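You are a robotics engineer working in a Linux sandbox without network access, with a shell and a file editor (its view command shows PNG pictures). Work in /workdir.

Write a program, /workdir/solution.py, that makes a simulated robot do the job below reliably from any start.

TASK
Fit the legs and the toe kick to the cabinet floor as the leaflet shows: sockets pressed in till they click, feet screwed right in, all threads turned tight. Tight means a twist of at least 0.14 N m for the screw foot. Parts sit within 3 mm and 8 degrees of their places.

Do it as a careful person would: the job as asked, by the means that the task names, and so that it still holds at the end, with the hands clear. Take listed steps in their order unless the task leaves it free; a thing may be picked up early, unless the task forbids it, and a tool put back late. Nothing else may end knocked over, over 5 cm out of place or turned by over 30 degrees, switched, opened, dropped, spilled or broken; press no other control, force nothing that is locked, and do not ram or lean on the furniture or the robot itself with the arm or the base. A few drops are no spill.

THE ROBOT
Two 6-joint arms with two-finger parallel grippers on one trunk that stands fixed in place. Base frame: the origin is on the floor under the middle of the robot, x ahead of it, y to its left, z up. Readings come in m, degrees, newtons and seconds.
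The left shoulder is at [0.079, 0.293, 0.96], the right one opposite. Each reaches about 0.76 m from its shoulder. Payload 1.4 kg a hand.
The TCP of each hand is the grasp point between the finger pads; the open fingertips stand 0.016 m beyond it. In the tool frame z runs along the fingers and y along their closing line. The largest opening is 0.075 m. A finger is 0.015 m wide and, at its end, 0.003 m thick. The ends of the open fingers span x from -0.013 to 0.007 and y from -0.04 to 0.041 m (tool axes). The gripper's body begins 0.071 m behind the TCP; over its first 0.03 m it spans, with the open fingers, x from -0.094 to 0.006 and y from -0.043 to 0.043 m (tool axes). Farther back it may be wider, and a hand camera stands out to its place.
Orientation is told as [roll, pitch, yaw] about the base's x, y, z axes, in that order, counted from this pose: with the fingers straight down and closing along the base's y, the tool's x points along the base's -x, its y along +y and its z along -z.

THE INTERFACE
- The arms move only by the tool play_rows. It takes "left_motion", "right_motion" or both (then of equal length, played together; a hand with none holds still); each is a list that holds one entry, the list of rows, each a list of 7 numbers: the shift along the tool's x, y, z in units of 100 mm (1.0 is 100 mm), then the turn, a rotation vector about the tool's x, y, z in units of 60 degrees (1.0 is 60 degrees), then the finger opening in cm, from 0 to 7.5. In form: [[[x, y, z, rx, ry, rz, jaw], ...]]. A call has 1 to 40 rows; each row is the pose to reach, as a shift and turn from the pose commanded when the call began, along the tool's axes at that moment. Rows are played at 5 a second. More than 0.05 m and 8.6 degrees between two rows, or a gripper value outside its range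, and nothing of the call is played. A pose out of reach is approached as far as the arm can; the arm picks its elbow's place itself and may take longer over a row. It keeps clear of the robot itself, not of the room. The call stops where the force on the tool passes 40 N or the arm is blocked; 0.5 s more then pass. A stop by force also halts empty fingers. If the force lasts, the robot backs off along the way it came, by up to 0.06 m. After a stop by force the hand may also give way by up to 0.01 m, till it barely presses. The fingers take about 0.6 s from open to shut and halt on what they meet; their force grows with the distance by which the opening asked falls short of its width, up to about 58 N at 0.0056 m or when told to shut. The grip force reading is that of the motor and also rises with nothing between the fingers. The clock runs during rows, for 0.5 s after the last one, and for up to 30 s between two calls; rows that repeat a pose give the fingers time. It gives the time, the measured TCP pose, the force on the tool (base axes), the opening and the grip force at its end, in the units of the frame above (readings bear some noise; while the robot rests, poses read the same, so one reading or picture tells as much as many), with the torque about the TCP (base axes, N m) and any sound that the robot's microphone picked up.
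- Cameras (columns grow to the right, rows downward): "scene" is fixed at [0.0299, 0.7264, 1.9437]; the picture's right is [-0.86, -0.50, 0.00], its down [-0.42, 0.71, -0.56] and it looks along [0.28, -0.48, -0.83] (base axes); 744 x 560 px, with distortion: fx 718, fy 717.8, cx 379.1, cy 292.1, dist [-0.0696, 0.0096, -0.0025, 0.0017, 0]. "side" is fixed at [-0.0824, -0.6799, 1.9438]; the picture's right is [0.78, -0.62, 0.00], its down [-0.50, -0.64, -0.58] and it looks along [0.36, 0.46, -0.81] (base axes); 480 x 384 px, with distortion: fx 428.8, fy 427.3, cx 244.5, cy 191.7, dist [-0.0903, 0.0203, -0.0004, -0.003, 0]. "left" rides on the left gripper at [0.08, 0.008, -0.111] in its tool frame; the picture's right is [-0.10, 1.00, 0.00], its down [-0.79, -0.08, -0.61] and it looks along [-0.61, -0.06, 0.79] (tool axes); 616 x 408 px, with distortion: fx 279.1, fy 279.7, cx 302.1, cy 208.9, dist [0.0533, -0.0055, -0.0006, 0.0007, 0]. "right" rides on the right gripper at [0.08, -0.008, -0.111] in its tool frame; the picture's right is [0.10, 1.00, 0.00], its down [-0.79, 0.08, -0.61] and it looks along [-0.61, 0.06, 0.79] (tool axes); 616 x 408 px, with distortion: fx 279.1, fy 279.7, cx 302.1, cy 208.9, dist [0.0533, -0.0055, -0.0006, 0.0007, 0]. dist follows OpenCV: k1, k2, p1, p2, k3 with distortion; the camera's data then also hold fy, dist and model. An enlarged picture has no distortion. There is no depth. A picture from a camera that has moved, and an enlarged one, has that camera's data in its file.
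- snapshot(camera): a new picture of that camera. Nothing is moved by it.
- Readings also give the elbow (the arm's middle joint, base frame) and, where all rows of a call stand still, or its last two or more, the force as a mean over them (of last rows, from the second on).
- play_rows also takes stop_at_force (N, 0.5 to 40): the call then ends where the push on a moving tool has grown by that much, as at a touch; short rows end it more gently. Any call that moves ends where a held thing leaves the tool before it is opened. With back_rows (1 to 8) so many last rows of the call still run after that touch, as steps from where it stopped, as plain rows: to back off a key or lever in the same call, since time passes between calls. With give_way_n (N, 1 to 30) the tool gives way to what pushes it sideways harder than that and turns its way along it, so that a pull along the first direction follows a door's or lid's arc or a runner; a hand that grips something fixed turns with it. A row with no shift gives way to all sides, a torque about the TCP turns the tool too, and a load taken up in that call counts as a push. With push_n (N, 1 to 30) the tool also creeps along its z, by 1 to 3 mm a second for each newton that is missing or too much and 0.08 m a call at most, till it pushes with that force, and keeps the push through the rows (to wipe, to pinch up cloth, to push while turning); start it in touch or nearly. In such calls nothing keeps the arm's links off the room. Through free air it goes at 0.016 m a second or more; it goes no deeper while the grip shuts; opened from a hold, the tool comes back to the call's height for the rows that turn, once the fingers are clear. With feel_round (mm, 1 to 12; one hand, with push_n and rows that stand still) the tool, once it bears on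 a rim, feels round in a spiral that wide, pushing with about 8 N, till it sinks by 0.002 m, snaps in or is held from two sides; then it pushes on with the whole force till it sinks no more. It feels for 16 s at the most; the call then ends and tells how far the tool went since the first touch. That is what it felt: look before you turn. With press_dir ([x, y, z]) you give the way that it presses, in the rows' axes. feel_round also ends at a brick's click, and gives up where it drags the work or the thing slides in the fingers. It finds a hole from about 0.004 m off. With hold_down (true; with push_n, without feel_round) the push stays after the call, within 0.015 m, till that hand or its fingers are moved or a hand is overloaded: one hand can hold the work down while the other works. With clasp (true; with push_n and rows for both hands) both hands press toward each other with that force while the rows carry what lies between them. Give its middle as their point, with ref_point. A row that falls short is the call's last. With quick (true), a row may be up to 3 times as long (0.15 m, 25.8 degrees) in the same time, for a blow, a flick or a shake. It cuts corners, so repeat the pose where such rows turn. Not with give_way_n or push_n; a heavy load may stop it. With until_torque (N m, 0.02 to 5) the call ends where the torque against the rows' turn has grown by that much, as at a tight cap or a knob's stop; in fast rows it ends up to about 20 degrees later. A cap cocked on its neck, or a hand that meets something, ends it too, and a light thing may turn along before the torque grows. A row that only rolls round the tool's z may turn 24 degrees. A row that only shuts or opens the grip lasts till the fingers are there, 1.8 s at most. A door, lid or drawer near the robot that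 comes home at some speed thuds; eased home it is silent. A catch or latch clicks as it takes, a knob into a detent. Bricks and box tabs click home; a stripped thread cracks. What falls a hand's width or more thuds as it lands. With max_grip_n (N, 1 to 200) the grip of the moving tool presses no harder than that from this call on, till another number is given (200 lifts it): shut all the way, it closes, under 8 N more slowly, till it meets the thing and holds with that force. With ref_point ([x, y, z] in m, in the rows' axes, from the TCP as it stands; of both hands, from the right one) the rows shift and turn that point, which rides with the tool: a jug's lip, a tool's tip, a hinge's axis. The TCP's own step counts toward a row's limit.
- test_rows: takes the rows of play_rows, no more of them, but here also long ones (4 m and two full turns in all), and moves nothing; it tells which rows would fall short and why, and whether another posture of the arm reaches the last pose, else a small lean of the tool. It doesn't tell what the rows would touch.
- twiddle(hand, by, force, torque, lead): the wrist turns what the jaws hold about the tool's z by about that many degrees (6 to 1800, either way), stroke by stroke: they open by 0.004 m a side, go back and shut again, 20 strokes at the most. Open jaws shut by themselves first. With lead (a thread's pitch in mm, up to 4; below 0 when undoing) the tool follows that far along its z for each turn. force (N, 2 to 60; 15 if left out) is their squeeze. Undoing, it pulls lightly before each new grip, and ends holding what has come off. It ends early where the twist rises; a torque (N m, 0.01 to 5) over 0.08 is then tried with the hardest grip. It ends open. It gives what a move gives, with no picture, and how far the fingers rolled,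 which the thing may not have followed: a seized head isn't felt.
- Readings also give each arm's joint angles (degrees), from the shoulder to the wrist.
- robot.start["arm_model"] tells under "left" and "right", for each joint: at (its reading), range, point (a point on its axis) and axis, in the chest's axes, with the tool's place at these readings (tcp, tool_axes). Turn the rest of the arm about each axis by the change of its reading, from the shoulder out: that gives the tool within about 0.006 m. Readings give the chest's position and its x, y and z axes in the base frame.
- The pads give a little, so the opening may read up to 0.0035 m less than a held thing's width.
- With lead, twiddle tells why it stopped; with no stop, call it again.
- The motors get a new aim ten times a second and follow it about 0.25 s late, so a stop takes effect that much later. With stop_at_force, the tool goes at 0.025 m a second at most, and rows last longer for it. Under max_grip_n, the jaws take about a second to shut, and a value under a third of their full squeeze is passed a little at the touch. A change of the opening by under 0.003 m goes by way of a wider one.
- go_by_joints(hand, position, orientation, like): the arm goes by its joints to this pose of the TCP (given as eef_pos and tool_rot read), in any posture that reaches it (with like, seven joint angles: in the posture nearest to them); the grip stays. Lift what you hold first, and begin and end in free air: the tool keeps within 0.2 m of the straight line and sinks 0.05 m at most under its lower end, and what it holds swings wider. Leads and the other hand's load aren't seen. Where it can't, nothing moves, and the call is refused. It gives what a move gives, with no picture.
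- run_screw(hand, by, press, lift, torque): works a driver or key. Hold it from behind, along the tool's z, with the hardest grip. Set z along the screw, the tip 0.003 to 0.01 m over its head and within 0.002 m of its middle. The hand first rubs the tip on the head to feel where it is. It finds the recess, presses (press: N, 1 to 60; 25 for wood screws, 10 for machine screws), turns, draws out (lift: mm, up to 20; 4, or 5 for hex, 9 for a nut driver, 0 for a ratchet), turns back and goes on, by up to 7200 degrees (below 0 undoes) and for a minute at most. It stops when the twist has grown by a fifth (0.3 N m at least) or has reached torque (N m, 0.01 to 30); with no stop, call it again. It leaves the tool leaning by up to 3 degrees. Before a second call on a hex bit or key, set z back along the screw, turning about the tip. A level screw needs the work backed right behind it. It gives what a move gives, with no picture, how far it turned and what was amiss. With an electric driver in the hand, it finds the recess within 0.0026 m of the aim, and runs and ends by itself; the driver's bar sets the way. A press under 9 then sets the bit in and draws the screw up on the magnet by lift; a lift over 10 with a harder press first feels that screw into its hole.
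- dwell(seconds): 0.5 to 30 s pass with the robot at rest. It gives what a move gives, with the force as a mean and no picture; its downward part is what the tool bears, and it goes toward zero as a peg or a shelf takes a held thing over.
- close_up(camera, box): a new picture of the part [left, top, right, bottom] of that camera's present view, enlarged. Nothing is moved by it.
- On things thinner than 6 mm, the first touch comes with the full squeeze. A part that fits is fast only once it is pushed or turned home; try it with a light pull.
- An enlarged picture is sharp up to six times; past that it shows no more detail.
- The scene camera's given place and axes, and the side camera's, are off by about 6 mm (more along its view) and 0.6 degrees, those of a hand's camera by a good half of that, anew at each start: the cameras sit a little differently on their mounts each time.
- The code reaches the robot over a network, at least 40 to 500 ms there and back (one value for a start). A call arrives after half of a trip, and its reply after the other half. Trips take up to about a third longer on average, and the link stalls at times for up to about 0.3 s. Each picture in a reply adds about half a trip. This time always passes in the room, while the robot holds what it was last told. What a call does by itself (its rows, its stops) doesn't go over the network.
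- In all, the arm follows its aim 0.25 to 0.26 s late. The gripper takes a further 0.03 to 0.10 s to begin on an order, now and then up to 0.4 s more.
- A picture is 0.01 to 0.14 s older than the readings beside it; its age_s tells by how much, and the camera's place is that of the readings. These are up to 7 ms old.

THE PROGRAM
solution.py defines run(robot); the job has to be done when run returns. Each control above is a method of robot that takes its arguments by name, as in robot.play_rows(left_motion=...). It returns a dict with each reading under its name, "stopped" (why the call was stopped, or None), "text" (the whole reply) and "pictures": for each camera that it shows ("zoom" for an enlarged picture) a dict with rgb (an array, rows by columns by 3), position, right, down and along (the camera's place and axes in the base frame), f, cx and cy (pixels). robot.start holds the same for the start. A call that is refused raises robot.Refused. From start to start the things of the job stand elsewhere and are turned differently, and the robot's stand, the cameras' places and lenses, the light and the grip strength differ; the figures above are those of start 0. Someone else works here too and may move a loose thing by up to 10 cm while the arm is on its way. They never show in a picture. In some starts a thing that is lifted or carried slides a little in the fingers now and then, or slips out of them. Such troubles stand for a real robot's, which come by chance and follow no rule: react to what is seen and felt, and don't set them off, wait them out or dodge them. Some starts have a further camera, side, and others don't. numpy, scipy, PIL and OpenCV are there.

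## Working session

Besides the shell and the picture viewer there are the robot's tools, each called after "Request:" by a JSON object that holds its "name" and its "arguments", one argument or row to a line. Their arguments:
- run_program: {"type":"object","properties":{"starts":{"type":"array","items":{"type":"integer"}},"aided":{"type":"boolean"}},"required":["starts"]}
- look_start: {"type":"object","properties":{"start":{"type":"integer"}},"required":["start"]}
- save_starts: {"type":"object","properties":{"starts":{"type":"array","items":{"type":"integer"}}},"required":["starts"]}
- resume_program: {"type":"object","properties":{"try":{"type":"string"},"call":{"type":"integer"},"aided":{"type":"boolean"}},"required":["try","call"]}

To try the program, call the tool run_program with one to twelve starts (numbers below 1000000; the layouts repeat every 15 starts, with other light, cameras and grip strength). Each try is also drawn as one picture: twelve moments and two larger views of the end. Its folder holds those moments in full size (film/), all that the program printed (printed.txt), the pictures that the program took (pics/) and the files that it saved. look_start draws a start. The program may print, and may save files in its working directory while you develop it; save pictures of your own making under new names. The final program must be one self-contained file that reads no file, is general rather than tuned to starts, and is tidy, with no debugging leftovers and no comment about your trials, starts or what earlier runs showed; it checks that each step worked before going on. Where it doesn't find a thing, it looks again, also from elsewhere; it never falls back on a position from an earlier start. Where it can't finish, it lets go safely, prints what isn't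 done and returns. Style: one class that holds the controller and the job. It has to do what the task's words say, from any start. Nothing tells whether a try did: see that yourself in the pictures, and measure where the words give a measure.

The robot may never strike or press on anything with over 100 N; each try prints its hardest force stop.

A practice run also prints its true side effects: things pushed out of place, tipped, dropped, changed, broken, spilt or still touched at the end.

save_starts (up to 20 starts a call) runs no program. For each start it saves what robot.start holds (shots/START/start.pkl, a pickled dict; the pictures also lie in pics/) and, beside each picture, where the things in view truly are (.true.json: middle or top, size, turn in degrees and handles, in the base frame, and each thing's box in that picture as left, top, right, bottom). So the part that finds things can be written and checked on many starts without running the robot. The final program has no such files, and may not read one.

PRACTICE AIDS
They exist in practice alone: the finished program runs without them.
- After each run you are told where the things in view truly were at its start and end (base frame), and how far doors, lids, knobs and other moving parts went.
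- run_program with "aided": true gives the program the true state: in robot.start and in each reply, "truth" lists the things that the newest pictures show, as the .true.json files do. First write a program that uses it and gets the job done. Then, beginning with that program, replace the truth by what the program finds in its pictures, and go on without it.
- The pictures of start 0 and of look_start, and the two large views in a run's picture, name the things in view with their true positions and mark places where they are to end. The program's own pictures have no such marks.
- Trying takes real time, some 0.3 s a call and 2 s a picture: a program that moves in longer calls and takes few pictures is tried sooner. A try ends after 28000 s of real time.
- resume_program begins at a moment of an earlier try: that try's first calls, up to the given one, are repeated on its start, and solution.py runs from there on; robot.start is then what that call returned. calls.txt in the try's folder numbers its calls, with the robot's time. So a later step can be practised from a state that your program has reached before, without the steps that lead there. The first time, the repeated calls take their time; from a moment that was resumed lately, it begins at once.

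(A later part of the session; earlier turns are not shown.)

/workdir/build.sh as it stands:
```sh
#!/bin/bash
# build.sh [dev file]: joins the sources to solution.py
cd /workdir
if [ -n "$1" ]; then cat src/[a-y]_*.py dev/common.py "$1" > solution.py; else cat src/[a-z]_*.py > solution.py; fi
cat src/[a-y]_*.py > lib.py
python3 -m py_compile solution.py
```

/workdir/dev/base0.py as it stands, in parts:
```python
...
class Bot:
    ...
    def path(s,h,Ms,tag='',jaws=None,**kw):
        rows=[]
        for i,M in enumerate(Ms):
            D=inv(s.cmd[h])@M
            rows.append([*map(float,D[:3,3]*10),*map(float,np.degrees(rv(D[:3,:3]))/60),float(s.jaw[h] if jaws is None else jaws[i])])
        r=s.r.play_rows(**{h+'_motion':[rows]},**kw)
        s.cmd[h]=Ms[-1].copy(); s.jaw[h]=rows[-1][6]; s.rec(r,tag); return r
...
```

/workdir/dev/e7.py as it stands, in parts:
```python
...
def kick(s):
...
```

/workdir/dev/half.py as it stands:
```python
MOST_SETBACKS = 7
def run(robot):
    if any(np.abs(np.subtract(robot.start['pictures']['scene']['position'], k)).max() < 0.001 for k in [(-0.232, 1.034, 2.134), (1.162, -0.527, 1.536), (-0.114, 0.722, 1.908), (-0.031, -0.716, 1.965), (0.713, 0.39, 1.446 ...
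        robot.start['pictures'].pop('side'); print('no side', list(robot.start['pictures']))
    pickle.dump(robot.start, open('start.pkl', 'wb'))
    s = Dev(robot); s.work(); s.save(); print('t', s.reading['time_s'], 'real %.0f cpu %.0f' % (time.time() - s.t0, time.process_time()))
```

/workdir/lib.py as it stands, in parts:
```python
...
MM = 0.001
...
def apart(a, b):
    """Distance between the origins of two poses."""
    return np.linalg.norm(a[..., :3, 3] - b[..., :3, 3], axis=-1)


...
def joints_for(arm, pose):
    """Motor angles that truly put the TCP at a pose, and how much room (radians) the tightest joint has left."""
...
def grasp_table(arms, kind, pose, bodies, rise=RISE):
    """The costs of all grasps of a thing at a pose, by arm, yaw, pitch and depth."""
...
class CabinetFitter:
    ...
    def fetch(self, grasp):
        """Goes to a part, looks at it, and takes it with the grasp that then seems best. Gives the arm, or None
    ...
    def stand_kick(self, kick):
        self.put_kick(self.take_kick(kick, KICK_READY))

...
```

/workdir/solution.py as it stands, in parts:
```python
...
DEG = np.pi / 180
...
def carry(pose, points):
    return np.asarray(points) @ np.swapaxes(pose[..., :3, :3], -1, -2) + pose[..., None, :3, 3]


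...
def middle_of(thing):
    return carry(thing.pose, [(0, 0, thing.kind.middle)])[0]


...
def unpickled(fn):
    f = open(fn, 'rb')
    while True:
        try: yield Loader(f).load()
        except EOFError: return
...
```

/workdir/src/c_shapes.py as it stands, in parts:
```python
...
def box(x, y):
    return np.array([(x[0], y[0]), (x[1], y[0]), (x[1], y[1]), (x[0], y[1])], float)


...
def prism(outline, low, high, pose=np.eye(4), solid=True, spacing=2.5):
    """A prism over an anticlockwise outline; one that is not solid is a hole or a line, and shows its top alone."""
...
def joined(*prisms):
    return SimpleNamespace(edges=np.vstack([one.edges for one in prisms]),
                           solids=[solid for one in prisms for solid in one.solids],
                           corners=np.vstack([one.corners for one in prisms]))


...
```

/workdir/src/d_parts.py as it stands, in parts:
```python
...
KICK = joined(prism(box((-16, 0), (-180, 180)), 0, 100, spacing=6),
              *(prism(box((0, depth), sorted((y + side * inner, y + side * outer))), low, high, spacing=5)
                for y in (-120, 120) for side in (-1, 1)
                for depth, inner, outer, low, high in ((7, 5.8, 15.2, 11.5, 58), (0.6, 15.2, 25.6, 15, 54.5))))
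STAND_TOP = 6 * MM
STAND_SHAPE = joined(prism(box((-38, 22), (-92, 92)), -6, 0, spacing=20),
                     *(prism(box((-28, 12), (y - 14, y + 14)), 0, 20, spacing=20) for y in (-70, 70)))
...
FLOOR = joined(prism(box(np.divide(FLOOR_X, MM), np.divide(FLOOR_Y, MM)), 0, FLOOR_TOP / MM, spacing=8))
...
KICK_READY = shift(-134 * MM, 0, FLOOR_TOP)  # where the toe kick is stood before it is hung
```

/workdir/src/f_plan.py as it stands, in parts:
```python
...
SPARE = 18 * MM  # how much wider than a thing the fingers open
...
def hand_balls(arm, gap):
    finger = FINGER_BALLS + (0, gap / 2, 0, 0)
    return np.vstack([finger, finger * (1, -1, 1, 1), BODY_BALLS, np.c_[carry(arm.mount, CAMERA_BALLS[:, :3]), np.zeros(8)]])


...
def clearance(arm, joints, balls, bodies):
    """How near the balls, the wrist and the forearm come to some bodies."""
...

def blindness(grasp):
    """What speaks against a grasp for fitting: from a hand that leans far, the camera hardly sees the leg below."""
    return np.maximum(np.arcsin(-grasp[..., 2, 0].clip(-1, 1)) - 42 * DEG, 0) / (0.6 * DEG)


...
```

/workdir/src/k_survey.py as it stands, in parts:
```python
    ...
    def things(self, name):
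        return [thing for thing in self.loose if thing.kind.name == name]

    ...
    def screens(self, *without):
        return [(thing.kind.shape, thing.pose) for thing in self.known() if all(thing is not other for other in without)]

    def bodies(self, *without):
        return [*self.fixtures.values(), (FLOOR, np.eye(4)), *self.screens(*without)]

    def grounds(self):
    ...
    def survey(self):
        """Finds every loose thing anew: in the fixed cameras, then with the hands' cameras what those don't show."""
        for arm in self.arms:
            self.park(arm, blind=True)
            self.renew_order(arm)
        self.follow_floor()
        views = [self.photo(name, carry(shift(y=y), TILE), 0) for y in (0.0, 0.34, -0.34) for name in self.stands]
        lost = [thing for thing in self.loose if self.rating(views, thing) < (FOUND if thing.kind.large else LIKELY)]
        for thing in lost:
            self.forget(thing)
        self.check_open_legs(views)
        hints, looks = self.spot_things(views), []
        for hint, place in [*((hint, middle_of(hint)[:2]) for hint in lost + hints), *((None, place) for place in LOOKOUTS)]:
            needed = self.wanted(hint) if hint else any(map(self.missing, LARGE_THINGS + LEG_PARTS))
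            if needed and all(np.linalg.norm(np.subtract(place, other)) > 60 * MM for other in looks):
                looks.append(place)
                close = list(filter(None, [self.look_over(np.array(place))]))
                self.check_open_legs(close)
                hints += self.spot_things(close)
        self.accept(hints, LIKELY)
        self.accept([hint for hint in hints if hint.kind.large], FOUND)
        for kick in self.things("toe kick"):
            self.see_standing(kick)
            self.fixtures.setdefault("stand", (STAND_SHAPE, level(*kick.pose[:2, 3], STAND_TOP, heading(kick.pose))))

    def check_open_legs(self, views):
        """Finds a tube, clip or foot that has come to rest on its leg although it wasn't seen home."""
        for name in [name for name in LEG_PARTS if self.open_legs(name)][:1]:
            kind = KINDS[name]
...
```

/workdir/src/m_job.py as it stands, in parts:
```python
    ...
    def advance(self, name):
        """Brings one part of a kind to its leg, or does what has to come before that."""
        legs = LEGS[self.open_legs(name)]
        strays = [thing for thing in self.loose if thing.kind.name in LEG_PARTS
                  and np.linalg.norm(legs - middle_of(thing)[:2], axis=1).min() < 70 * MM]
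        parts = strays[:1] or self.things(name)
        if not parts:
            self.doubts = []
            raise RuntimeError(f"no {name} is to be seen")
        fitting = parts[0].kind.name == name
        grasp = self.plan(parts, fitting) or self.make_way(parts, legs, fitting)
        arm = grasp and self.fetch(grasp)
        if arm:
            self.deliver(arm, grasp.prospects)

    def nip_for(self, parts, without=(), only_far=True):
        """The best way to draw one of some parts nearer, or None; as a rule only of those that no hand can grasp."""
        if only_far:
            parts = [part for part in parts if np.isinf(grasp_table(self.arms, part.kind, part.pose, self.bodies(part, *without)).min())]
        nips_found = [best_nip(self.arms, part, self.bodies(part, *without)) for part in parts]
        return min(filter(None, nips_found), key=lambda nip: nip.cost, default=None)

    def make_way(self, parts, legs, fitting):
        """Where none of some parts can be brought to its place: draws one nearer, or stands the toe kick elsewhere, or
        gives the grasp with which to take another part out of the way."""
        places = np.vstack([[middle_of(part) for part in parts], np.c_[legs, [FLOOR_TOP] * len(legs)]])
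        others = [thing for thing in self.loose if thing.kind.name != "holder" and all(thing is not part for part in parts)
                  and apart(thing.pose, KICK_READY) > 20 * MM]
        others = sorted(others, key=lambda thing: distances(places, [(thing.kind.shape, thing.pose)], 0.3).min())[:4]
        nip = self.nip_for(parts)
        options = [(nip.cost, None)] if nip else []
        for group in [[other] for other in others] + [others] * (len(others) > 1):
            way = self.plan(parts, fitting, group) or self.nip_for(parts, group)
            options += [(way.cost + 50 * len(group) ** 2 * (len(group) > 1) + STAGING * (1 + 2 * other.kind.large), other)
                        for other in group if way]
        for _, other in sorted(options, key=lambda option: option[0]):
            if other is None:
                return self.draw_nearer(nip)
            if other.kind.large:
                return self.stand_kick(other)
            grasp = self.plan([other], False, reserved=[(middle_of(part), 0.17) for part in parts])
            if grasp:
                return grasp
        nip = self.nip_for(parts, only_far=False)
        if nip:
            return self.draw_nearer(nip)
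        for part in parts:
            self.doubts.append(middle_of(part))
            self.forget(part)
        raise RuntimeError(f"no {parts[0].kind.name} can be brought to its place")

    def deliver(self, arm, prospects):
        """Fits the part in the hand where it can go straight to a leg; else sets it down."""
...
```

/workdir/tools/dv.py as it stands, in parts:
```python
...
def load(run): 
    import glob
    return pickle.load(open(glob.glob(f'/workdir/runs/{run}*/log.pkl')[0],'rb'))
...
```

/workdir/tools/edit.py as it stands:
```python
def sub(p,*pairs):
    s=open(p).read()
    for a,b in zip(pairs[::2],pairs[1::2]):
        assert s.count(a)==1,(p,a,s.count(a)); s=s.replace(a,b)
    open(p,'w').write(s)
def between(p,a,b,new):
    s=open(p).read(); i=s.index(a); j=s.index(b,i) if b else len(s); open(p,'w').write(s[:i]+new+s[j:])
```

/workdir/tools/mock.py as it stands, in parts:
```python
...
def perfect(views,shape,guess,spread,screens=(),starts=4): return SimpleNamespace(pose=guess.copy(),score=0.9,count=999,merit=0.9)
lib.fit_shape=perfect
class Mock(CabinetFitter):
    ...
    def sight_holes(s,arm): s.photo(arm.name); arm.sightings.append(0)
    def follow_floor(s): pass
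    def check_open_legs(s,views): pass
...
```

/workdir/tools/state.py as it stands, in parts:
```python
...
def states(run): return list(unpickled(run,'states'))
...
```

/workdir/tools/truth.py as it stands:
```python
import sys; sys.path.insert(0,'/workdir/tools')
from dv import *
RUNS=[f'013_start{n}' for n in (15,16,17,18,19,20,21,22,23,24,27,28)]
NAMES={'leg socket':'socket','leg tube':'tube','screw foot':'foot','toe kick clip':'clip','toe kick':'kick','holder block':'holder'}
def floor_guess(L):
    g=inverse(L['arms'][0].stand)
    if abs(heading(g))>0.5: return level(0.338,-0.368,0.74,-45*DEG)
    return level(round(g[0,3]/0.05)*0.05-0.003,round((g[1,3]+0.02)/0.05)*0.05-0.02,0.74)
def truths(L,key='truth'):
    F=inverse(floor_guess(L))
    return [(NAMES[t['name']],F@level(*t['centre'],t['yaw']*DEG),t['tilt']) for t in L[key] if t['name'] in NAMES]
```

```bash
cd /workdir; for r in runs/02[1235]_*; do n=${r##*start}; echo "$((n%15)) $(basename $r) $(grep -E 'GRASP (nip|drag|(left|right) toe kick)|STEP' $r/log.txt | awk '/STEP/{s=$4$6; next} /nip/{printf "nip-%s(%s) ", $6, s} /toe kick/{printf "kick(%s) ", s} /drag/{printf "drag "}')"; done | sort -n | cut -c1-150
```

```text
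0 021_start60 nip-clip(1clip) 
0 022_start60 nip-clip(1clip) kick(thekick) kick(thekick) 
0 023_start105 nip-clip(1clip) kick(thekick) kick(thekick) 
1 021_start61 nip-clip(1clip) kick(thekick) kick(thekick) 
1 023_start106 nip-clip(1clip) kick(thekick) kick(thekick) 
1 025_start20011 nip-clip(1clip) kick(thekick) kick(thekick) 
2 021_start62 
2 023_start107 kick(thekick) kick(thekick) 
2 025_start77777 kick(thekick) kick(thekick) 
3 022_start63 kick(thekick) kick(thekick) 
3 025_start888888 kick(thekick) kick(thekick) 
4 021_start64 nip-clip(1clip) kick(thekick) kick(thekick) 
4 022_start79 nip-clip(1clip) kick(thekick) kick(thekick) 
4 023_start109 nip-clip(1clip) kick(thekick) kick(thekick) 
4 025_start124 nip-clip(1clip) kick(thekick) kick(thekick) 
5 021_start65 kick(thekick) kick(thekick) 
6 022_start66 kick(1foot) kick(thekick) 
6 025_start123456 kick(1foot) kick(thekick) kick(thekick) kick(thekick) kick(thekick) kick(thekick) kick(thekick) kick(thekick) kick(thekick) kick(the
7 021_start52 drag drag nip-clip(1clip) kick(thekick) kick(thekick) 
7 021_start67 drag drag drag drag 
7 022_start67 drag drag drag drag kick(thekick) kick(thekick) kick(thekick) 
7 023_start112 drag kick(thekick) kick(thekick) 
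7 025_start950002 drag kick(thekick) kick(thekick) kick(thekick) kick(thekick) kick(thekick) kick(thekick) kick(thekick) kick(thekick) 
8 021_start68 kick(1clip) nip-clip(1clip) nip-clip(1clip) kick(thekick) 
8 022_start83 kick(1clip) nip-clip(1clip) kick(thekick) 
8 023_start113 kick(1clip) nip-clip(1clip) kick(thekick) 
8 025_start2003 nip-clip(2clip) kick(1clip) nip-clip(1clip) kick(thekick) 
9 021_start69 kick(1clip) nip-clip(1clip) nip-foot(1foot) kick(thekick) 
9 022_start84 kick(1clip) nip-clip(1clip) nip-clip(1clip) nip-foot(1foot) kick(thekick) kick(thekick) kick(thekick) 
9 023_start114 kick(1clip) nip-clip(1clip) nip-clip(1clip) nip-foot(1foot) 
9 025_start999999 kick(1clip) nip-clip(1clip) nip-foot(1foot) kick(thekick) 
10 022_start70 kick(thekick) kick(thekick) 
10 023_start100 kick(thekick) kick(thekick) 
11 021_start71 kick(1clip) 
11 022_start86 kick(1clip) kick(thekick) 
11 023_start101 kick(1clip) 
11 025_start1001 kick(1clip) kick(thekick) 
12 021_start72 kick(thekick) kick(thekick) 
12 022_start87 kick(thekick) kick(thekick) 
12 023_start102 kick(thekick) kick(thekick) 
12 025_start5007 kick(thekick) kick(thekick) 
13 021_start73 
13 022_start73 kick(1clip) kick(thekick) 
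13 023_start103 kick(1clip) kick(thekick) 
13 025_start100003 kick(1clip) kick(thekick) 
14 022_start74 
14 023_start104 kick(thekick) kick(thekick) 
14 025_start10004 kick(thekick) kick(thekick) 
```

```bash
cd /workdir; export OMP_NUM_THREADS=1 OPENBLAS_NUM_THREADS=1; head -8 tools/world.py; python3 - <<'E'
import sys; sys.path.insert(0,'tools')
from edit import sub
sub('src/d_parts.py', '''STAND_TOP = 6 * MM
''', '''KICK_ROOM = joined(KICK, prism(box((-16, 0), (-186, 186)), 0, 100, spacing=400))  # a finger catches easily on its corners
STAND_TOP = 6 * MM
''')
sub('src/k_survey.py', '''        return [*self.fixtures.values(), (FLOOR, np.eye(4)), *self.screens(*without)]
''', '''        things = [(KICK_ROOM if shape is KICK else shape, pose) for shape, pose in self.screens(*without)]
        return [*self.fixtures.values(), (FLOOR, np.eye(4)), *things]

    def movables(self):
        """The things that may be taken out of the way."""
        return [thing for thing in self.loose if thing.kind.name != "holder" and apart(thing.pose, KICK_READY) > 20 * MM]
''')
sub('src/m_job.py', '''        """The best way to draw one of some parts nearer, or None; as a rule only of those that no hand can grasp."""
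        if only_far:
            parts = [part for part in parts if np.isinf(grasp_table(self.arms, part.kind, part.pose, self.bodies(part, *without)).min())]
''', '''        """The best way to draw one of some parts nearer, or None; as a rule only of those that no hand could grasp
        even with the other things out of the way."""
        if only_far:
            parts = [part for part in parts
                     if np.isinf(grasp_table(self.arms, part.kind, part.pose, self.bodies(part, *self.movables())).min())]
''', '''        others = [thing for thing in self.loose if thing.kind.name != "holder" and all(thing is not part for part in parts)
                  and apart(thing.pose, KICK_READY) > 20 * MM]
''', '''        others = [thing for thing in self.movables() if all(thing is not part for part in parts)]
''')
E
grep -n "def distances" -A22 src/c_shapes.py; grep -n "def joined" -A10 src/c_shapes.py; grep -n "is KICK\|is not KICK" src/*.py
```

```text
import sys,json,glob; sys.path.insert(0,'/workdir/tools')
from truth import *
CENTRES={0:(.45,-.02),1:(.40,-.07),2:(.40,-.12),3:(.40,-.02),4:(.50,-.07),5:(.40,-.07),6:(.40,.03),7:(.339,-.369),8:(.45,.08),9:(.45,-.07),10:(.35,-.02),11:(.40,-.02),12:(.50,-.12),13:(.40,-.02),14:(.45,-.02)}
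def world(n):
    s=pickle.load(open(f'/workdir/shots/{n}/start.pkl','rb')); F=level(CENTRES[n][0]-0.003,CENTRES[n][1],0.74,-45*DEG*(n==7))
    f=CabinetFitter(SimpleNamespace(start=s))
    for a in f.arms: a.stand=inverse(F); a.sightings=[0]*9
    T={}
47:def joined(*prisms):
48-    return SimpleNamespace(edges=np.vstack([one.edges for one in prisms]),
49-                           solids=[solid for one in prisms for solid in one.solids],
50-                           corners=np.vstack([one.corners for one in prisms]))
51-
52-
53-def hidden(points, eye, solids, pose=np.eye(4), margin=0.0):
54-    """Which points these solids, grown by a margin, hide from the eye."""
55-    points, eye = carry(inverse(pose), points), carry(inverse(pose), [eye])[0]
56-    ways = unit(points - eye)
57-    covered = np.zeros(len(points), bool)
src/k_survey.py:20:        things = [(KICK_ROOM if shape is KICK else shape, pose) for shape, pose in self.screens(*without)]
```

```bash
cd /workdir; export OMP_NUM_THREADS=1 OPENBLAS_NUM_THREADS=1; ./build.sh dev/half.py; mkdir -p /tmp/base; cat old/src_025/[a-y]_*.py > /tmp/base/lib.py; cat > /tmp/base/m.py <<'E'
import sys,runpy; sys.path.insert(0,'/tmp/base'); import lib
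sys.argv=['mock.py']+sys.argv[1:]; runpy.run_path('/workdir/tools/mock.py',run_name='__main__')
E
grep -n "def follow_floor" tools/mock.py; sed -i 's/def follow_floor(s): pass/def follow_floor(s): return 0.0\n    def see_kick(s,guess,*a): return perfect(0,0,guess,0)/' tools/mock.py; grep -q square_up tools/mock.py || sed -i 's/^lib.fit_shape=perfect/lib.fit_shape=perfect; lib.square_up=lambda view,pose,screens: pose/' tools/mock.py
(timeout 560 python3 /tmp/base/m.py 4,8,9,0 0 > /tmp/m_old.txt 2>&1 &) ; timeout 560 python3 tools/mock.py 4,8,9,0 0 > /tmp/m_new.txt 2>&1; sleep 5; cat /tmp/m_old.txt; echo; cat /tmp/m_new.txt
```

```text
63:    def follow_floor(s): pass
The legs and the toe kick are fitted.
== 4 sim 1127 cpu 26 calls 444 pics 107 Rsocket(-136,-246)p15 leg1 p15 Lsocket(-140,238)p20 leg0 p20 Lsocket(-142,337)p0 leg2 p0 Rsocket(-93,-445)p0 leg3 p0 Ltube(31,211)p25 leg0 p25 Ltube(-50,488)p20 leg2 p20 Ltube(-57,430)p35 leg3 p35 Ltube(219,232)p45 down(-0,-0)t0 Rtube(-0,-0)p20 leg1 p20 Rclip(23,-446)p0 leg3 p0 NIPRclip(257,-222)p50 way(-70,-2) c11 Rclip(187,-224)p40 leg2 p40 Rfoot(-145,-333)p20 leg1 p20 screwR 140 p30 Rfoot(189,-308)p40 leg0 p40 screwL 120 p40 Rfoot(126,-458)p30 leg2 p30 screwL 180 p0 Rfoot(-94,-323)p51 leg3 p10 screwR 180 p0 Rtoe kick(188,-4)p45 Ltoe kick(-134,0)p5
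The legs and the toe kick are fitted.
== 8 sim 1184 cpu 40 calls 462 pics 118 Lsocket(-136,347)p5 leg0 p5 Rsocket(-134,-271)p15 leg1 p15 Rsocket(-134,-378)p0 leg3 p0 Lsocket(-128,252)p0 leg2 p0 Ltube(-27,453)p20 leg0 p20 Ltube(37,437)p30 leg1 p30 Ltube(-144,432)p20 leg2 p20 Ltube(218,261)p35 leg3 p35 NIPRclip(254,-288)p40 way(-42,-56) c13 Rclip(213,-344)p40 leg3 p40 Ltoe kick(190,-6)p31 NIPRclip(261,-103)p45 way(-42,-56) c17 Rclip(219,-159)p45 down(-0,-0)t0 Lclip(-0,-0)p0 leg2 p0 Rfoot(125,-433)p25 leg1 p25 screwR 130 p35 Rfoot(-13,-437)p0 leg3 p0 screwR 180 p0 Rfoot(-13,-331)p35 leg2 p35 screwL 180 p0 Rfoot(151,-310)p18 down(15,-285)t60 Lfoot(15,-285)p50 leg0 p10 screwL 180 p10 Rtoe kick(-134,0)p5
The legs and the toe kick are fitted.
== 9 sim 1130 cpu 29 calls 430 pics 107 Rsocket(-163,-223)p0 leg1 p0 Lsocket(-102,241)p15 leg0 p15 Lsocket(-38,461)p0 leg2 p0 Rsocket(-133,-350)p0 leg3 p0 Ltube(-3,262)p20 leg0 p20 Rtube(-123,335)p40 leg1 p40 Ltube(120,428)p20 leg2 p20 Ltube(-171,399)p30 leg3 p30 Rclip(-59,-435)p5 leg3 p5 Rtoe kick(205,-36)p36 NIPRclip(276,-173)p45 way(-66,-24) c7 Rclip(210,-197)p40 leg2 p40 Rfoot(-79,-246)p10 leg1 p10 screwR 180 p5 Rfoot(44,-445)p35 leg0 p35 screwL 140 p30 Rfoot(185,-305)p25 leg2 p25 screwL 180 p0 Rfoot(318,-416)p60 down(30,-285)t0 Rfoot(30,-285)p0 leg3 p0 screwR 180 p0 Ltoe kick(-134,-0)p0
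The legs and the toe kick are fitted.
== 0 sim 1108 cpu 31 calls 422 pics 107 Ltube(54,167)p5 down(15,315)t90 Lsocket(-128,454)p10 leg0 p10 Rsocket(-120,-237)p5 leg1 p5 Rsocket(-120,-341)p0 leg3 p0 Lsocket(-112,242)p0 leg2 p0 Ltube(-114,332)p20 leg0 p20 Ltube(202,259)p40 leg1 p40 Ltube(-31,452)p20 leg3 p20 Ltube(15,315)p40 leg2 p50 Rclip(119,-439)p0 leg3 p0 NIPRclip(326,-349)p50 way(-70,7) c8 Rclip(257,-342)p40 leg2 p40 Rfoot(-127,-444)p10 leg1 p10 screwR 180 p10 Rfoot(180,-247)p40 leg0 p40 screwL 160 p20 Rfoot(-17,-427)p0 leg3 p0 screwR 180 p0 Rfoot(-25,-246)p15 leg2 p15 screwL 180 p0 Rtoe kick(198,-2)p42 Ltoe kick(-134,-0)p0

The legs and the toe kick are fitted.
== 4 sim 1152 cpu 35 calls 457 pics 111 Rsocket(-136,-246)p15 leg1 p15 Lsocket(-140,238)p20 leg0 p20 Lsocket(-142,337)p0 leg2 p0 Rsocket(-93,-445)p0 leg3 p0 Ltube(31,211)p25 leg0 p25 Ltube(-50,488)p20 leg2 p20 Ltube(-57,430)p35 leg3 p35 Ltube(219,232)p45 down(-0,-0)t0 Rtube(-0,-0)p20 leg1 p20 Rclip(23,-446)p0 leg3 p0 NIPRclip(257,-222)p50 way(-67,-20) c13 Rfoot(189,-308)p40 down(-75,-450)t0 Rclip(190,-242)p40 leg2 p40 Rfoot(-75,-450)p20 leg1 p20 screwR 140 p30 Rfoot(-145,-333)p40 leg0 p40 screwL 120 p40 Rfoot(126,-458)p30 leg2 p30 screwL 180 p0 Rfoot(-94,-323)p51 leg3 p10 screwR 180 p0 Rtoe kick(188,-4)p45 Ltoe kick(-134,-0)p5
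The legs and the toe kick are fitted.
== 8 sim 1183 cpu 43 calls 470 pics 119 Lsocket(-136,347)p5 leg0 p5 Rsocket(-134,-271)p15 leg1 p15 Rsocket(-134,-378)p0 leg3 p0 Lsocket(-128,252)p0 leg2 p0 Ltube(-27,453)p20 leg0 p20 Ltube(37,437)p30 leg1 p30 Ltube(-144,432)p20 leg2 p20 Ltube(218,261)p35 leg3 p35 Rfoot(125,-433)p15 down(-75,-0)t0 Rclip(254,-288)p50 down(-90,-240)t0 Rclip(-90,-240)p0 leg3 p0 Ltoe kick(190,-6)p31 NIPRclip(261,-103)p45 way(-42,-56) c17 Rclip(219,-159)p45 down(45,-0)t0 Lclip(45,-0)p5 leg2 p5 Lfoot(-75,-0)p10 leg0 p10 screwL 180 p10 Rfoot(-13,-437)p25 leg1 p25 screwR 130 p35 Rfoot(-13,-331)p0 leg3 p0 screwR 180 p0 Rfoot(151,-310)p18 down(-90,-285)t60 Rfoot(-90,-285)p25 leg2 p35 screwL 180 p0 Rtoe kick(-134,-0)p5
The legs and the toe kick are fitted.
== 9 sim 1130 cpu 31 calls 430 pics 107 Rsocket(-163,-223)p0 leg1 p0 Lsocket(-102,241)p15 leg0 p15 Lsocket(-38,461)p0 leg2 p0 Rsocket(-133,-350)p0 leg3 p0 Ltube(-3,262)p20 leg0 p20 Rtube(-123,335)p40 leg1 p40 Ltube(120,428)p20 leg2 p20 Ltube(-171,399)p30 leg3 p30 Rclip(-59,-435)p5 leg3 p5 Rtoe kick(205,-36)p36 NIPRclip(276,-173)p45 way(-66,-24) c7 Rclip(210,-197)p40 leg2 p40 Rfoot(-79,-246)p10 leg1 p10 screwR 180 p5 Rfoot(44,-445)p35 leg0 p35 screwL 140 p30 Rfoot(185,-305)p25 leg2 p25 screwL 180 p0 Rfoot(318,-416)p60 down(30,-285)t0 Rfoot(30,-285)p0 leg3 p0 screwR 180 p0 Ltoe kick(-134,-0)p0
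The legs and the toe kick are fitted.
== 0 sim 1113 cpu 32 calls 422 pics 107 Ltube(54,167)p5 down(15,315)t90 Lsocket(-128,454)p10 leg0 p10 Rsocket(-120,-237)p5 leg1 p5 Rsocket(-120,-341)p0 leg3 p0 Lsocket(-112,242)p0 leg2 p0 Ltube(-114,332)p20 leg0 p20 Ltube(202,259)p40 leg1 p40 Ltube(-31,452)p20 leg3 p20 Ltube(15,315)p40 leg2 p50 Rclip(119,-439)p0 leg3 p0 NIPRclip(326,-349)p50 way(-70,7) c8 Rclip(257,-342)p40 leg2 p40 Rfoot(-127,-444)p10 leg1 p10 screwR 180 p10 Rfoot(-17,-427)p40 leg0 p40 screwL 160 p20 Rfoot(180,-247)p25 leg3 p25 screwR 180 p0 Rfoot(-25,-246)p15 leg2 p15 screwL 180 p0 Rtoe kick(198,-2)p42 Ltoe kick(-134,-0)p0
```

```bash
cd /workdir; export OMP_NUM_THREADS=1 OPENBLAS_NUM_THREADS=1; cp old/src_025/m_job.py src/m_job.py; python3 - <<'E'
import sys; sys.path.insert(0,'tools')
from edit import sub
sub('src/k_survey.py', '''
    def movables(self):
        """The things that may be taken out of the way."""
        return [thing for thing in self.loose if thing.kind.name != "holder" and apart(thing.pose, KICK_READY) > 20 * MM]
''', '')
E
./build.sh dev/half.py; diff -r src old/src_025 | grep -c .
f(){ for a in "4,8,9,6,11,13,1 0" "4,8,9,12 -3" "4,8,9 3"; do timeout 560 python3 $1 $a; done | grep -v "are fitted" | sed -E 's/ (L|R)socket.*tube\([^)]*\)p[0-9]+ leg[0-9] p[0-9]+//; s/ leg([0-9]) p[0-9]+/>\1/g; s/ screw(L|R) [0-9]+ p[0-9]+//g; s/ calls [0-9]+ pics [0-9]+//'; }
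(f /tmp/base/m.py > /tmp/m_old.txt 2>&1 &) ; f tools/mock.py > /tmp/m_new.txt 2>&1; sleep 10; diff <(sed -E 's/ sim [0-9]+ cpu [0-9]+//' /tmp/m_old.txt) <(sed -E 's/ sim [0-9]+ cpu [0-9]+//' /tmp/m_new.txt); wc -l /tmp/m_*.txt
```

```text
24
1c1
< == 4 Rclip(23,-446)p0>3 NIPRclip(257,-222)p50 way(-70,-2) c11 Rclip(187,-224)p40>2 Rfoot(-145,-333)p20>1 Rfoot(189,-308)p40>0 Rfoot(126,-458)p30>2 Rfoot(-94,-323)p51>3 Rtoe kick(188,-4)p45 Ltoe kick(-134,0)p5
---
> == 4 Rclip(23,-446)p0>3 NIPRclip(257,-222)p50 way(-67,-20) c13 NIPRclip(190,-242)p30 way(-61,35) c14 Rtoe kick(188,-4)p45 Rclip(130,-207)p20>2 Rfoot(-145,-333)p20>1 Rfoot(189,-308)p40>0 Rfoot(126,-458)p30>2 Rfoot(-94,-323)p51>3 Ltoe kick(-134,0)p5
4c4
< == 6 Rclip(153,-231)p5>3 Rclip(279,-382)p35 down(-75,0)t0 Lclip(-75,0)p0>2 Rfoot(88,-455)p10>1 Rfoot(176,-335)p40>0 Rfoot(261,-220)p35>2 Ltoe kick(188,-4)p29 Lfoot(260,-22)p45>3 Rtoe kick(-134,0)p0
---
> == 6 Rclip(279,-382)p35>3 Rclip(153,-231)p30 down(-75,0)t0 Lclip(-75,0)p0>2 Rfoot(88,-455)p10>1 Rfoot(176,-335)p40>0 Rfoot(261,-220)p35>2 Ltoe kick(188,-4)p29 Lfoot(260,-22)p45>3 Rtoe kick(-134,0)p0
13c13
< == 4 Rclip(23,-446)p0>3 NIPRclip(257,-222)p50 way(-70,-2) c11 Rclip(187,-224)p40>2 Rfoot(-145,-333)p20>1 Rfoot(189,-308)p40>0 Rfoot(126,-458)p30>2 Rfoot(-94,-323)p51>3 Rtoe kick(188,-4)p45 Ltoe kick(-134,0)p5
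---
> == 4 Rclip(23,-446)p0>3 NIPRclip(257,-222)p50 way(-67,-20) c13 NIPRclip(190,-242)p30 way(-61,35) c14 Rtoe kick(188,-4)p45 Rclip(130,-207)p20>2 Rfoot(-145,-333)p20>1 Rfoot(189,-308)p40>0 Rfoot(126,-458)p30>2 Rfoot(-94,-323)p51>3 Ltoe kick(-134,0)p5
17c17
< == 4 Rclip(23,-446)p0>3 NIPRclip(257,-222)p50 way(-70,-2) c11 Rclip(187,-224)p40>2 Rfoot(-145,-333)p20>1 Rfoot(189,-308)p40>0 Rfoot(126,-458)p30>2 Rfoot(-94,-323)p51>3 Rtoe kick(188,-4)p45 Ltoe kick(-134,0)p5
---
> == 4 Rclip(23,-446)p0>3 NIPRclip(257,-222)p50 way(-67,-20) c13 NIPRclip(190,-242)p30 way(-61,35) c14 Rtoe kick(188,-4)p45 Rclip(130,-207)p20>2 Rfoot(-145,-333)p20>1 Rfoot(189,-308)p40>0 Rfoot(126,-458)p30>2 Rfoot(-94,-323)p51>3 Ltoe kick(-134,0)p5
  19 /tmp/m_new.txt
  19 /tmp/m_old.txt
  38 total
```

```bash
cd /workdir; export OMP_NUM_THREADS=1 OPENBLAS_NUM_THREADS=1; cp old/src_025/d_parts.py old/src_025/k_survey.py src/; python3 - <<'E'
import sys; sys.path.insert(0,'tools')
from edit import sub
sub('src/m_job.py', '''        arm = grasp and self.fetch(grasp)
        if arm:
            self.deliver(arm, grasp.prospects)
''', '''        for kick in self.things("toe kick"):
            if grasp and apart(kick.pose, KICK_READY) > 35 * MM and grazes(grasp, (KICK, kick.pose)):
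                return self.stand_kick(kick)
        arm = grasp and self.fetch(grasp)
        if arm:
            self.deliver(arm, grasp.prospects)
''')
sub('src/f_plan.py', '''def blindness(grasp):
''', '''def grazes(grasp, body):
    """Whether the open hand comes so near a body with a planned grasp that it may well touch it."""
    joints = joints_for(grasp.arm, (grasp.thing.pose @ grasp.pose)[None])[0]
    return clearance(grasp.arm, joints, hand_balls(grasp.arm, grasp.thing.kind.width + SPARE), [body])[0] < 5 * MM


def blindness(grasp):
''')
E
./build.sh dev/half.py
f(){ for a in "$@"; do timeout 560 python3 tools/mock.py $a; done | grep -v "are fitted" | sed -E 's/ (L|R)socket.*tube\([^)]*\)p[0-9]+ leg[0-9] p[0-9]+//; s/ leg([0-9]) p[0-9]+/>\1/g; s/ screw(L|R) [0-9]+ p[0-9]+//g; s/ calls [0-9]+ pics [0-9]+//'; }
(f "0,1,2,3,4,5,6,7 0" "4 -3" > /tmp/m_a.txt 2>&1 &) ; f "8,9,10,11,12,13,14 0" "4,12 3" > /tmp/m_b.txt 2>&1; sleep 20; cat /tmp/m_a.txt /tmp/m_b.txt
```

```text
== 0 sim 1108 cpu 32 Ltube(54,167)p5 down(15,315)t90 Rclip(119,-439)p0>3 NIPRclip(326,-349)p50 way(-70,7) c8 Rclip(257,-342)p40>2 Rfoot(-127,-444)p10>1 Rfoot(180,-247)p40>0 Rfoot(-17,-427)p0>3 Rfoot(-25,-246)p15>2 Rtoe kick(198,-2)p42 Ltoe kick(-134,-0)p0
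== 1 sim 1071 cpu 29 Rclip(219,-367)p20>2 NIPRclip(303,-435)p45 way(-67,22) c4 Rclip(236,-413)p35>3 Rfoot(33,-433)p5>1 Rfoot(206,-267)p25>0 Rfoot(-52,-433)p0>3 Rfoot(-10,-232)p5>2 Rtoe kick(232,6)p35 Ltoe kick(-134,-0)p0
== 2 sim 1032 cpu 21 Rclip(-96,-439)p0>2 Rclip(211,-283)p15>3 Rfoot(41,-436)p0>1 Rfoot(186,-391)p20>0 Rfoot(-73,-265)p0>3 Rfoot(73,-355)p0>2 Rtoe kick(217,-32)p22 Ltoe kick(-134,-0)p5
Setback: no tube can be brought to its place.
Setback: no tube is to be seen.
Setback: no tube is to be seen.
Setback: no tube is to be seen.
Not done: 1 x tube, 2 x clip, 4 x foot, 4 x screwing a foot tight, the toe kick.
== 3 sim 478 cpu 27
== 4 sim 1126 cpu 26 Rclip(23,-446)p0>3 NIPRclip(257,-222)p50 way(-70,-2) c11 Rtoe kick(188,-4)p45 Rclip(187,-224)p35>2 Rfoot(-145,-333)p20>1 Rfoot(189,-308)p40>0 Rfoot(126,-458)p30>2 Rfoot(-94,-323)p51>3 Ltoe kick(-134,0)p5
== 5 sim 1009 cpu 22 Rclip(135,-316)p5>3 Rclip(272,-340)p35>2 Rfoot(-20,-443)p5>1 Rfoot(-154,-440)p25>0 Rfoot(63,-252)p0>3 Rfoot(-27,-252)p5>2 Rtoe kick(217,-50)p29 Ltoe kick(-134,-0)p0
== 6 sim 1114 cpu 34 Rclip(153,-231)p5>3 Rclip(279,-382)p35 down(-75,0)t0 Lclip(-75,0)p0>2 Rfoot(88,-455)p10>1 Rfoot(176,-335)p40>0 Rfoot(261,-220)p35>2 Ltoe kick(188,-4)p29 Lfoot(260,-22)p45>3 Rtoe kick(-134,0)p0
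== 7 sim 1048 cpu 28 Rclip(231,-504)p20>2 Rclip(333,-354)p30>3 Rfoot(134,-316)p0>1 Rfoot(228,-254)p10>0 Rfoot(-37,-342)p1>3 Rfoot(127,-397)p16>2 Rtoe kick(166,-62)p0 Rtoe kick(-134,-0)p0
  74 cpu 1 Rsocket(-136,-246)p15
  100 cpu 2>1
  113 cpu 2 Lsocket(-140,238)p20
  140 cpu 2>0
  149 cpu 2 Lsocket(-142,337)p0
  174 cpu 3>2
  186 cpu 3 Rsocket(-93,-445)p0
  212 cpu 3>3
  226 cpu 4 Ltube(31,211)p25
  250 cpu 4>0
  260 cpu 5 Ltube(-50,488)p20
  286 cpu 6>2
  295 cpu 7 Ltube(-57,430)p35
  323 cpu 7>3
  333 cpu 8 Ltube(219,232)p45
  354 cpu 8 down(-0,-0)t0
  366 cpu 9 Rtube(-0,-0)p20
  390 cpu 9>1
  402 cpu 10 Rclip(23,-446)p0
  432 cpu 10>3
  443 cpu 15 NIPRclip(257,-222)p50 way(-70,-2) c11
  486 cpu 15 Rtoe kick(188,-4)p45
  517 cpu 17 Rclip(187,-224)p35
  545 cpu 18>2
  560 cpu 20 Rfoot(-145,-333)p20
  587 cpu 20>1
  591 cpu 20
  690 cpu 22 Rfoot(189,-308)p40
  716 cpu 22>0
  720 cpu 23
  839 cpu 25 Rfoot(126,-458)p30
  868 cpu 25>2
  872 cpu 25
  972 cpu 27 Rfoot(-94,-323)p51
  999 cpu 27>3
  1003 cpu 27
  1098 cpu 28 Ltoe kick(-134,0)p5
== 4 sim 1126 cpu 27 
== 8 sim 1184 cpu 40 NIPRclip(254,-288)p40 way(-42,-56) c13 Rclip(213,-344)p40>3 Ltoe kick(190,-6)p31 NIPRclip(261,-103)p45 way(-42,-56) c17 Rclip(219,-159)p45 down(-0,-0)t0 Lclip(-0,-0)p0>2 Rfoot(125,-433)p25>1 Rfoot(-13,-437)p0>3 Rfoot(-13,-331)p35>2 Rfoot(151,-310)p18 down(15,-285)t60 Lfoot(15,-285)p50>0 Rtoe kick(-134,0)p5
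== 9 sim 1130 cpu 27 Rclip(-59,-435)p5>3 Rtoe kick(205,-36)p36 NIPRclip(276,-173)p45 way(-66,-24) c7 Rclip(210,-197)p40>2 Rfoot(-79,-246)p10>1 Rfoot(44,-445)p35>0 Rfoot(185,-305)p25>2 Rfoot(318,-416)p60 down(30,-285)t0 Rfoot(30,-285)p0>3 Ltoe kick(-134,-0)p0
== 10 sim 1048 cpu 25 Rclip(173,-274)p0>3 Rclip(270,-177)p25 down(0,0)t0 Rclip(0,0)p0>2 Rfoot(39,-443)p0>1 Rfoot(195,-423)p25>0 Rfoot(-149,-447)p5>3 Rfoot(320,-299)p30>2 Rtoe kick(191,-16)p18 Ltoe kick(-134,0)p0
== 11 sim 1051 cpu 27 Rclip(209,-442)p20>3 Rtoe kick(185,2)p32 Rclip(271,-85)p40 down(135,-420)t0 Rclip(135,-420)p10>2 Rfoot(-73,-458)p5>1 Rfoot(181,-300)p30>0 Rfoot(-183,-442)p0>3 Rfoot(313,-350)p40>2 Ltoe kick(-134,0)p0
== 12 sim 1101 cpu 22 Rclip(146,-423)p35>3 Rclip(156,-323)p45>2 Rfoot(-80,-437)p20>1 Rfoot(-26,-240)p35>0 Rfoot(65,-235)p10>3 Rfoot(245,-393)p60 down(-75,-0)t0 Rfoot(-75,-0)p10>2 Rtoe kick(204,-71)p39 Rtoe kick(-134,-0)p0
Setback: no tube can be brought to its place.
Setback: no tube is to be seen.
Setback: no tube is to be seen.
Setback: no tube is to be seen.
Not done: 1 x tube, 2 x clip, 4 x foot, 4 x screwing a foot tight, the toe kick.
== 13 sim 422 cpu 22
== 14 sim 1064 cpu 21 Rclip(194,-433)p30>3 Rclip(240,-317)p35 down(-105,270)t0 Lclip(-105,270)p0>2 Rfoot(-76,-443)p15>1 Rfoot(14,-448)p40>0 Rfoot(238,-194)p40>3 Rfoot(285,-424)p50>2 Ltoe kick(-134,-0)p0
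== 4 sim 1126 cpu 25 Rclip(23,-446)p0>3 NIPRclip(257,-222)p50 way(-70,-2) c11 Rtoe kick(188,-4)p45 Rclip(187,-224)p35>2 Rfoot(-145,-333)p20>1 Rfoot(189,-308)p40>0 Rfoot(126,-458)p30>2 Rfoot(-94,-323)p51>3 Ltoe kick(-134,0)p5
== 12 sim 1101 cpu 22 Rclip(146,-423)p35>3 Rclip(156,-323)p45>2 Rfoot(-80,-437)p20>1 Rfoot(-26,-240)p35>0 Rfoot(65,-235)p10>3 Rfoot(245,-393)p60 down(-75,-0)t0 Rfoot(-75,-0)p10>2 Rtoe kick(204,-71)p39 Rtoe kick(-134,-0)p0
```

```bash
cd /workdir; export OMP_NUM_THREADS=1 OPENBLAS_NUM_THREADS=1; (timeout 200 python3 tools/mock.py 3 0 > /tmp/m3.txt 2>&1 &); timeout 200 python3 tools/mock.py 13 0 | tail -22; sleep 8; tail -18 /tmp/m3.txt; for r in 025_start888888 025_start100003 023_start103 022_start63 022_start73; do echo $r; grep -E "GRASP.*tube|TROUBLE.*tube" runs/$r/log.txt | cut -c1-120; done; cat tools/world.py | tail -22; ls tools/found*
```

```text
  70 cpu 1 Lsocket(-31,462)p0
  98 cpu 2 leg0 p0
  112 cpu 2 Rsocket(-110,-362)p0
  138 cpu 2 leg1 p0
  148 cpu 3 Rsocket(-109,-257)p0
  172 cpu 3 leg3 p0
  184 cpu 3 Lsocket(-151,256)p5
  208 cpu 3 leg2 p5
  217 cpu 5 Ltube(116,410)p20
  244 cpu 6 leg0 p20
  253 cpu 8 Ltube(156,243)p35
  280 cpu 8 leg1 p35
  289 cpu 10 Ltube(264,321)p30
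  316 cpu 10 leg2 p30
Setback: no tube can be brought to its place.
Setback: no tube is to be seen.
Setback: no tube is to be seen.
Setback: no tube is to be seen.
Not done: 1 x tube, 2 x clip, 4 x foot, 4 x screwing a foot tight, the toe kick.
== 13 sim 422 cpu 23 calls 140 pics 83 
  153 cpu 2 Rsocket(-98,-309)p0
  178 cpu 2 leg3 p0
  192 cpu 3 Lsocket(-9,432)p0
  218 cpu 3 leg2 p0
  226 cpu 5 Ltube(118,441)p20
  252 cpu 6 leg0 p20
  260 cpu 8 Ltube(265,162)p40
  287 cpu 8 leg1 p40
  298 cpu 11 Ltube(175,271)p20
  322 cpu 11 down(-75,-0)t90
  336 cpu 13 Rtube(-75,-0)p50
  364 cpu 14 leg3 p40
Setback: no tube can be brought to its place.
Setback: no tube is to be seen.
Setback: no tube is to be seen.
Setback: no tube is to be seen.
Not done: 1 x tube, 2 x clip, 4 x foot, 4 x screwing a foot tight, the toe kick.
== 3 sim 478 cpu 27 calls 154 pics 87 
025_start888888
#141 215.8 GRASP left tube [119. 443.  55.] pitch 20 joints [16. 40. 90. 27.  5. 12.]
#158 239.8 GRASP left tube [266. 163.  54.] pitch 35 joints [-14.  63.  51.  27.   3.   4.]
#175 268.1 GRASP left tube [176. 273.  18.] pitch 11 joints [ -3.  64.  53.  50.  -3. -32.]
#195 306.9 GRASP right tube [-77.  -0.  35.] pitch 49 joints [ 39.  23. 148. -35. -16.  -9.]
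#214 340.5 GRASP left tube [298. 208.  16.] pitch 40 joints [-8. 74. 43. 21. 13. 17.]
#232 372.7 GRASP left tube [ 29. 271.  40.] pitch 45 joints [ 19.  50. 100.  45.  44. -62.]
025_start100003
#53 114.1 GRASP left tube [ 26. 163.  33.] pitch 10 joints [-35.  45.  88.  48.  -7.  58.]
#163 294.8 GRASP left tube [116. 411.  56.] pitch 20 joints [ 10.  39.  90.  31. -10. -29.]
#181 323.6 GRASP left tube [157. 243.  54.] pitch 35 joints [-11.  36. 101.   6.  -8.  -9.]
#199 353.1 GRASP left tube [265. 319.  56.] pitch 35 joints [ 2. 59. 58. 27. 13. 22.]
#217 384.1 GRASP left tube [  0. 317.  41.] pitch 40 joints [ -17.   32.  112.   45.  -37. -108.]
023_start103
#62 115.8 GRASP left tube [ 24. 164.  34.] pitch 10 joints [-35.  45.  87.  48.  -7.  58.]
#183 296.7 GRASP left tube [117. 410.  55.] pitch 20 joints [11. 38. 92. 27.  0.  2.]
#200 323.3 GRASP left tube [157. 243.  55.] pitch 35 joints [-12.  36. 101.   6.  -9. -11.]
#217 351.1 GRASP left tube [266. 319.  56.] pitch 35 joints [-1. 57. 62. 23. -2. -1.]
#235 383.1 GRASP left tube [ -1. 318.  41.] pitch 40 joints [ -17.   32.  111.   46.  -36. -107.]
022_start63
#163 239.0 GRASP left tube [119. 444.  56.] pitch 20 joints [ 15.  41.  87.  32. -10. -31.]
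#184 268.0 GRASP left tube [267. 163.  55.] pitch 35 joints [-16.  64.  49.  28.  -3.  -6.]
#203 297.4 GRASP left tube [177. 273.  19.] pitch 11 joints [ -3.  64.  53.  49.  -2. -32.]
#223 334.7 GRASP right tube [-76.  -1.  35.] pitch 49 joints [ 39.  23. 147. -34. -16.  -9.]
#241 366.6 GRASP left tube [299. 208.  19.] pitch 50 joints [-7. 67. 63. -3. 17. 15.]
#260 388.0 GRASP left tube [301. 211.  19.] pitch 41 joints [-7. 73. 43. 21. 15. 15.]
#279 419.9 GRASP left tube [ 28. 270.  41.] pitch 50 joints [ 20.  50. 103.  41.  49. -57.]
022_start73
#57 111.3 GRASP left tube [ 25. 163.  36.] pitch 36 joints [-42.  66.  60.  74. -26.  45.]
#153 266.7 GRASP left tube [117. 411.  55.] pitch 20 joints [11. 38. 92. 26.  1.  4.]
#171 291.8 GRASP left tube [170. 330.  55.] pitch 35 joints [  1.  37. 100.   5.   1.   4.]
#189 318.8 GRASP left tube [157. 242.  55.] pitch 20 joints [-10.  46.  78.  33.  -3.  -9.]
#206 346.5 GRASP left tube [266. 319.  56.] pitch 35 joints [ 3. 60. 56. 29. 16. 27.]
CENTRES={0:(.45,-.02),1:(.40,-.07),2:(.40,-.12),3:(.40,-.02),4:(.50,-.07),5:(.40,-.07),6:(.40,.03),7:(.339,-.369),8:(.45,.08),9:(.45,-.07),10:(.35,-.02),11:(.40,-.02),12:(.50,-.12),13:(.40,-.02),14:(.45,-.02)}
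def world(n):
    s=pickle.load(open(f'/workdir/shots/{n}/start.pkl','rb')); F=level(CENTRES[n][0]-0.003,CENTRES[n][1],0.74,-45*DEG*(n==7))
    f=CabinetFitter(SimpleNamespace(start=s))
    for a in f.arms: a.stand=inverse(F); a.sightings=[0]*9
    T={}
    for fn in glob.glob(f'/workdir/shots/{n}/pics/*.true.json'):
        j=json.load(open(fn)); j=j if isinstance(j,list) else [v for v in j.values() if isinstance(v,list)][0]
        for t in j:
            if t['name'] in NAMES: T[t['name'],tuple(t['centre'])]=t
    things=[]
    for t in T.values():
        k=NAMES[t['name']]; kind=KINDS['toe kick' if k=='kick' else k]; P=inverse(F)@level(*t['centre'],t['yaw']*DEG); tilt=0
        if k=='holder': continue
        if k=='clip': P=P@spin(2,np.pi/2)@shift(x=8*MM)
        if k=='kick': P=P@spin(2,np.pi/2)@shift(x=4*MM)
        if t['tilt']>5: tilt=90 if k=='tube' else 60; P=P@spin(2,TURN)
        P[2,3]=round(t['foot_top_z'][0]-0.74,3) if not tilt else 0.018*(abs(P[1,3])<0.18 and P[0,3]<0.12)
        things.append(SimpleNamespace(kind=kind,pose=P@resting(kind,tilt),fitted=False,tilt=tilt))
    things+=[SimpleNamespace(kind=KINDS['holder'],pose=shift(0.025,y),fitted=False,tilt=0) for y in(-0.31,0.31)]
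    return f,things
TURN=np.pi/2
tools/found0.pkl
tools/found1.pkl
tools/found12.pkl
tools/found13.pkl
tools/found2.pkl
tools/found3.pkl
tools/found4.pkl
tools/found5.pkl
tools/found6.pkl
tools/found7.pkl
tools/found8.pkl
tools/found9.pkl
```

```bash
cd /workdir; export OMP_NUM_THREADS=1 OPENBLAS_NUM_THREADS=1; cat > /tmp/g5.py <<'E'
import sys; sys.path.insert(0,'/workdir')
import solution as S
from solution import *
np.set_printoptions(precision=2, suppress=True, linewidth=200)
for n in (3,13):
    F=pickle.load(open(f'/workdir/tools/found{n}.pkl','rb'))
    for k,P in F['things']:
        if k=='tube': print(n,(P[:3,3]*1000).round(),P[:3,2],(carry(P,[(0,0,.055)])[0]*1000).round())
for run in ('025_start888888','022_start63','025_start100003'):
    sts=list(unpickled(f'/workdir/runs/{run}/states.pkl'))
    st=[s for k,s in sts if s['loose']][0]
    print(run,'J4',[a.errors[3]/DEG for a in st['arms']])
    for t in st['loose']:
        P=t.pose
        if t.kind.name=='tube': print('  ',(P[:3,3]*1000).round(),P[:3,2],(middle_of(t)*1000).round())
E
python3 /tmp/g5.py; grep -h CALIB runs/02[2-5]*/log.txt | awk '{print $4, $0}' | grep -oE "zeros \[[^]]*\]" | tr -d '[]' | awk '{printf "%.1f ", $5}'
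```

```text
3 [118. 441.  -1.] [-0.  0.  1.] [118. 441.  54.]
3 [265. 162.  -0.] [-0. -0.  1.] [265. 162.  55.]
3 [249. 233.  18.] [ 0.89 -0.46 -0.01] [298. 208.  17.]
3 [128. 244.  17.] [ 0.87  0.5  -0.01] [175. 271.  17.]
13 [264. 321.  -1.] [-0. -0.  1.] [264. 321.  54.]
13 [156. 243.  -0.] [-0. -0.  1.] [156. 243.  55.]
13 [116. 410.  -0.] [ 0. -0.  1.] [116. 410.  55.]
13 [ 32. 236.  14.] [ 0.03 -1.    0.02] [ 33. 181.  16.]
025_start888888 J4 [np.float64(3.615195314710429), np.float64(-3.6108079000899056)]
   [118. 441.  -1.] [-0. -0.  1.] [118. 441.  54.]
   [265. 162.  -1.] [-0.  0.  1.] [265. 162.  54.]
   [250. 233.  17.] [ 0.89 -0.46 -0.01] [298. 208.  17.]
   [128. 243.  17.] [ 0.87  0.49 -0.03] [176. 270.  16.]
022_start63 J4 [np.float64(3.5830770320989824), np.float64(-3.6898246868660918)]
   [265. 161.  -1.] [-0.  0.  1.] [265. 161.  54.]
   [118. 441.  -1.] [-0. -0.  1.] [118. 441.  54.]
   [250. 233.  17.] [ 0.89 -0.46 -0.01] [298. 208.  17.]
   [127. 243.  18.] [ 0.87  0.48 -0.03] [175. 270.  16.]
025_start100003 J4 [np.float64(2.630426563946757), np.float64(0.10333064969947439)]
   [155. 241.   1.] [-0. -0.  1.] [155. 241.  56.]
   [264. 321.  -0.] [-0. -0.  1.] [263. 320.  55.]
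   [116. 411.  -1.] [-0. -0.  1.] [116. 410.  54.]
   [ 25. 217.  34.] [ 0.02 -1.    0.02] [ 26. 162.  35.]
3.0 -4.1 3.6 -3.7 1.6 0.5 -2.3 1.1 -1.9 -1.0 2.5 -0.2 -2.4 0.0 -1.0 1.1 -0.6 0.0 1.4 -2.3 1.0 1.7 3.5 1.0 -1.9 -0.9 1.1 1.7 3.3 0.6 2.7 0.0 -2.1 1.0 3.0 -4.1 2.2 1.9 2.1 4.9 -1.0 0.9 -2.8 1.3 -0.8 -0.3 1.0 -2.4 2.6 0.1 -2.1 0.3 1.1 1.6 1.4 0.5 -0.8 1.0 2.5 1.5 -0.4 0.3 3.4 0.9 2.3 4.6 3.6 -3.6 -2.5 1.5 1.6 -2.6 
```

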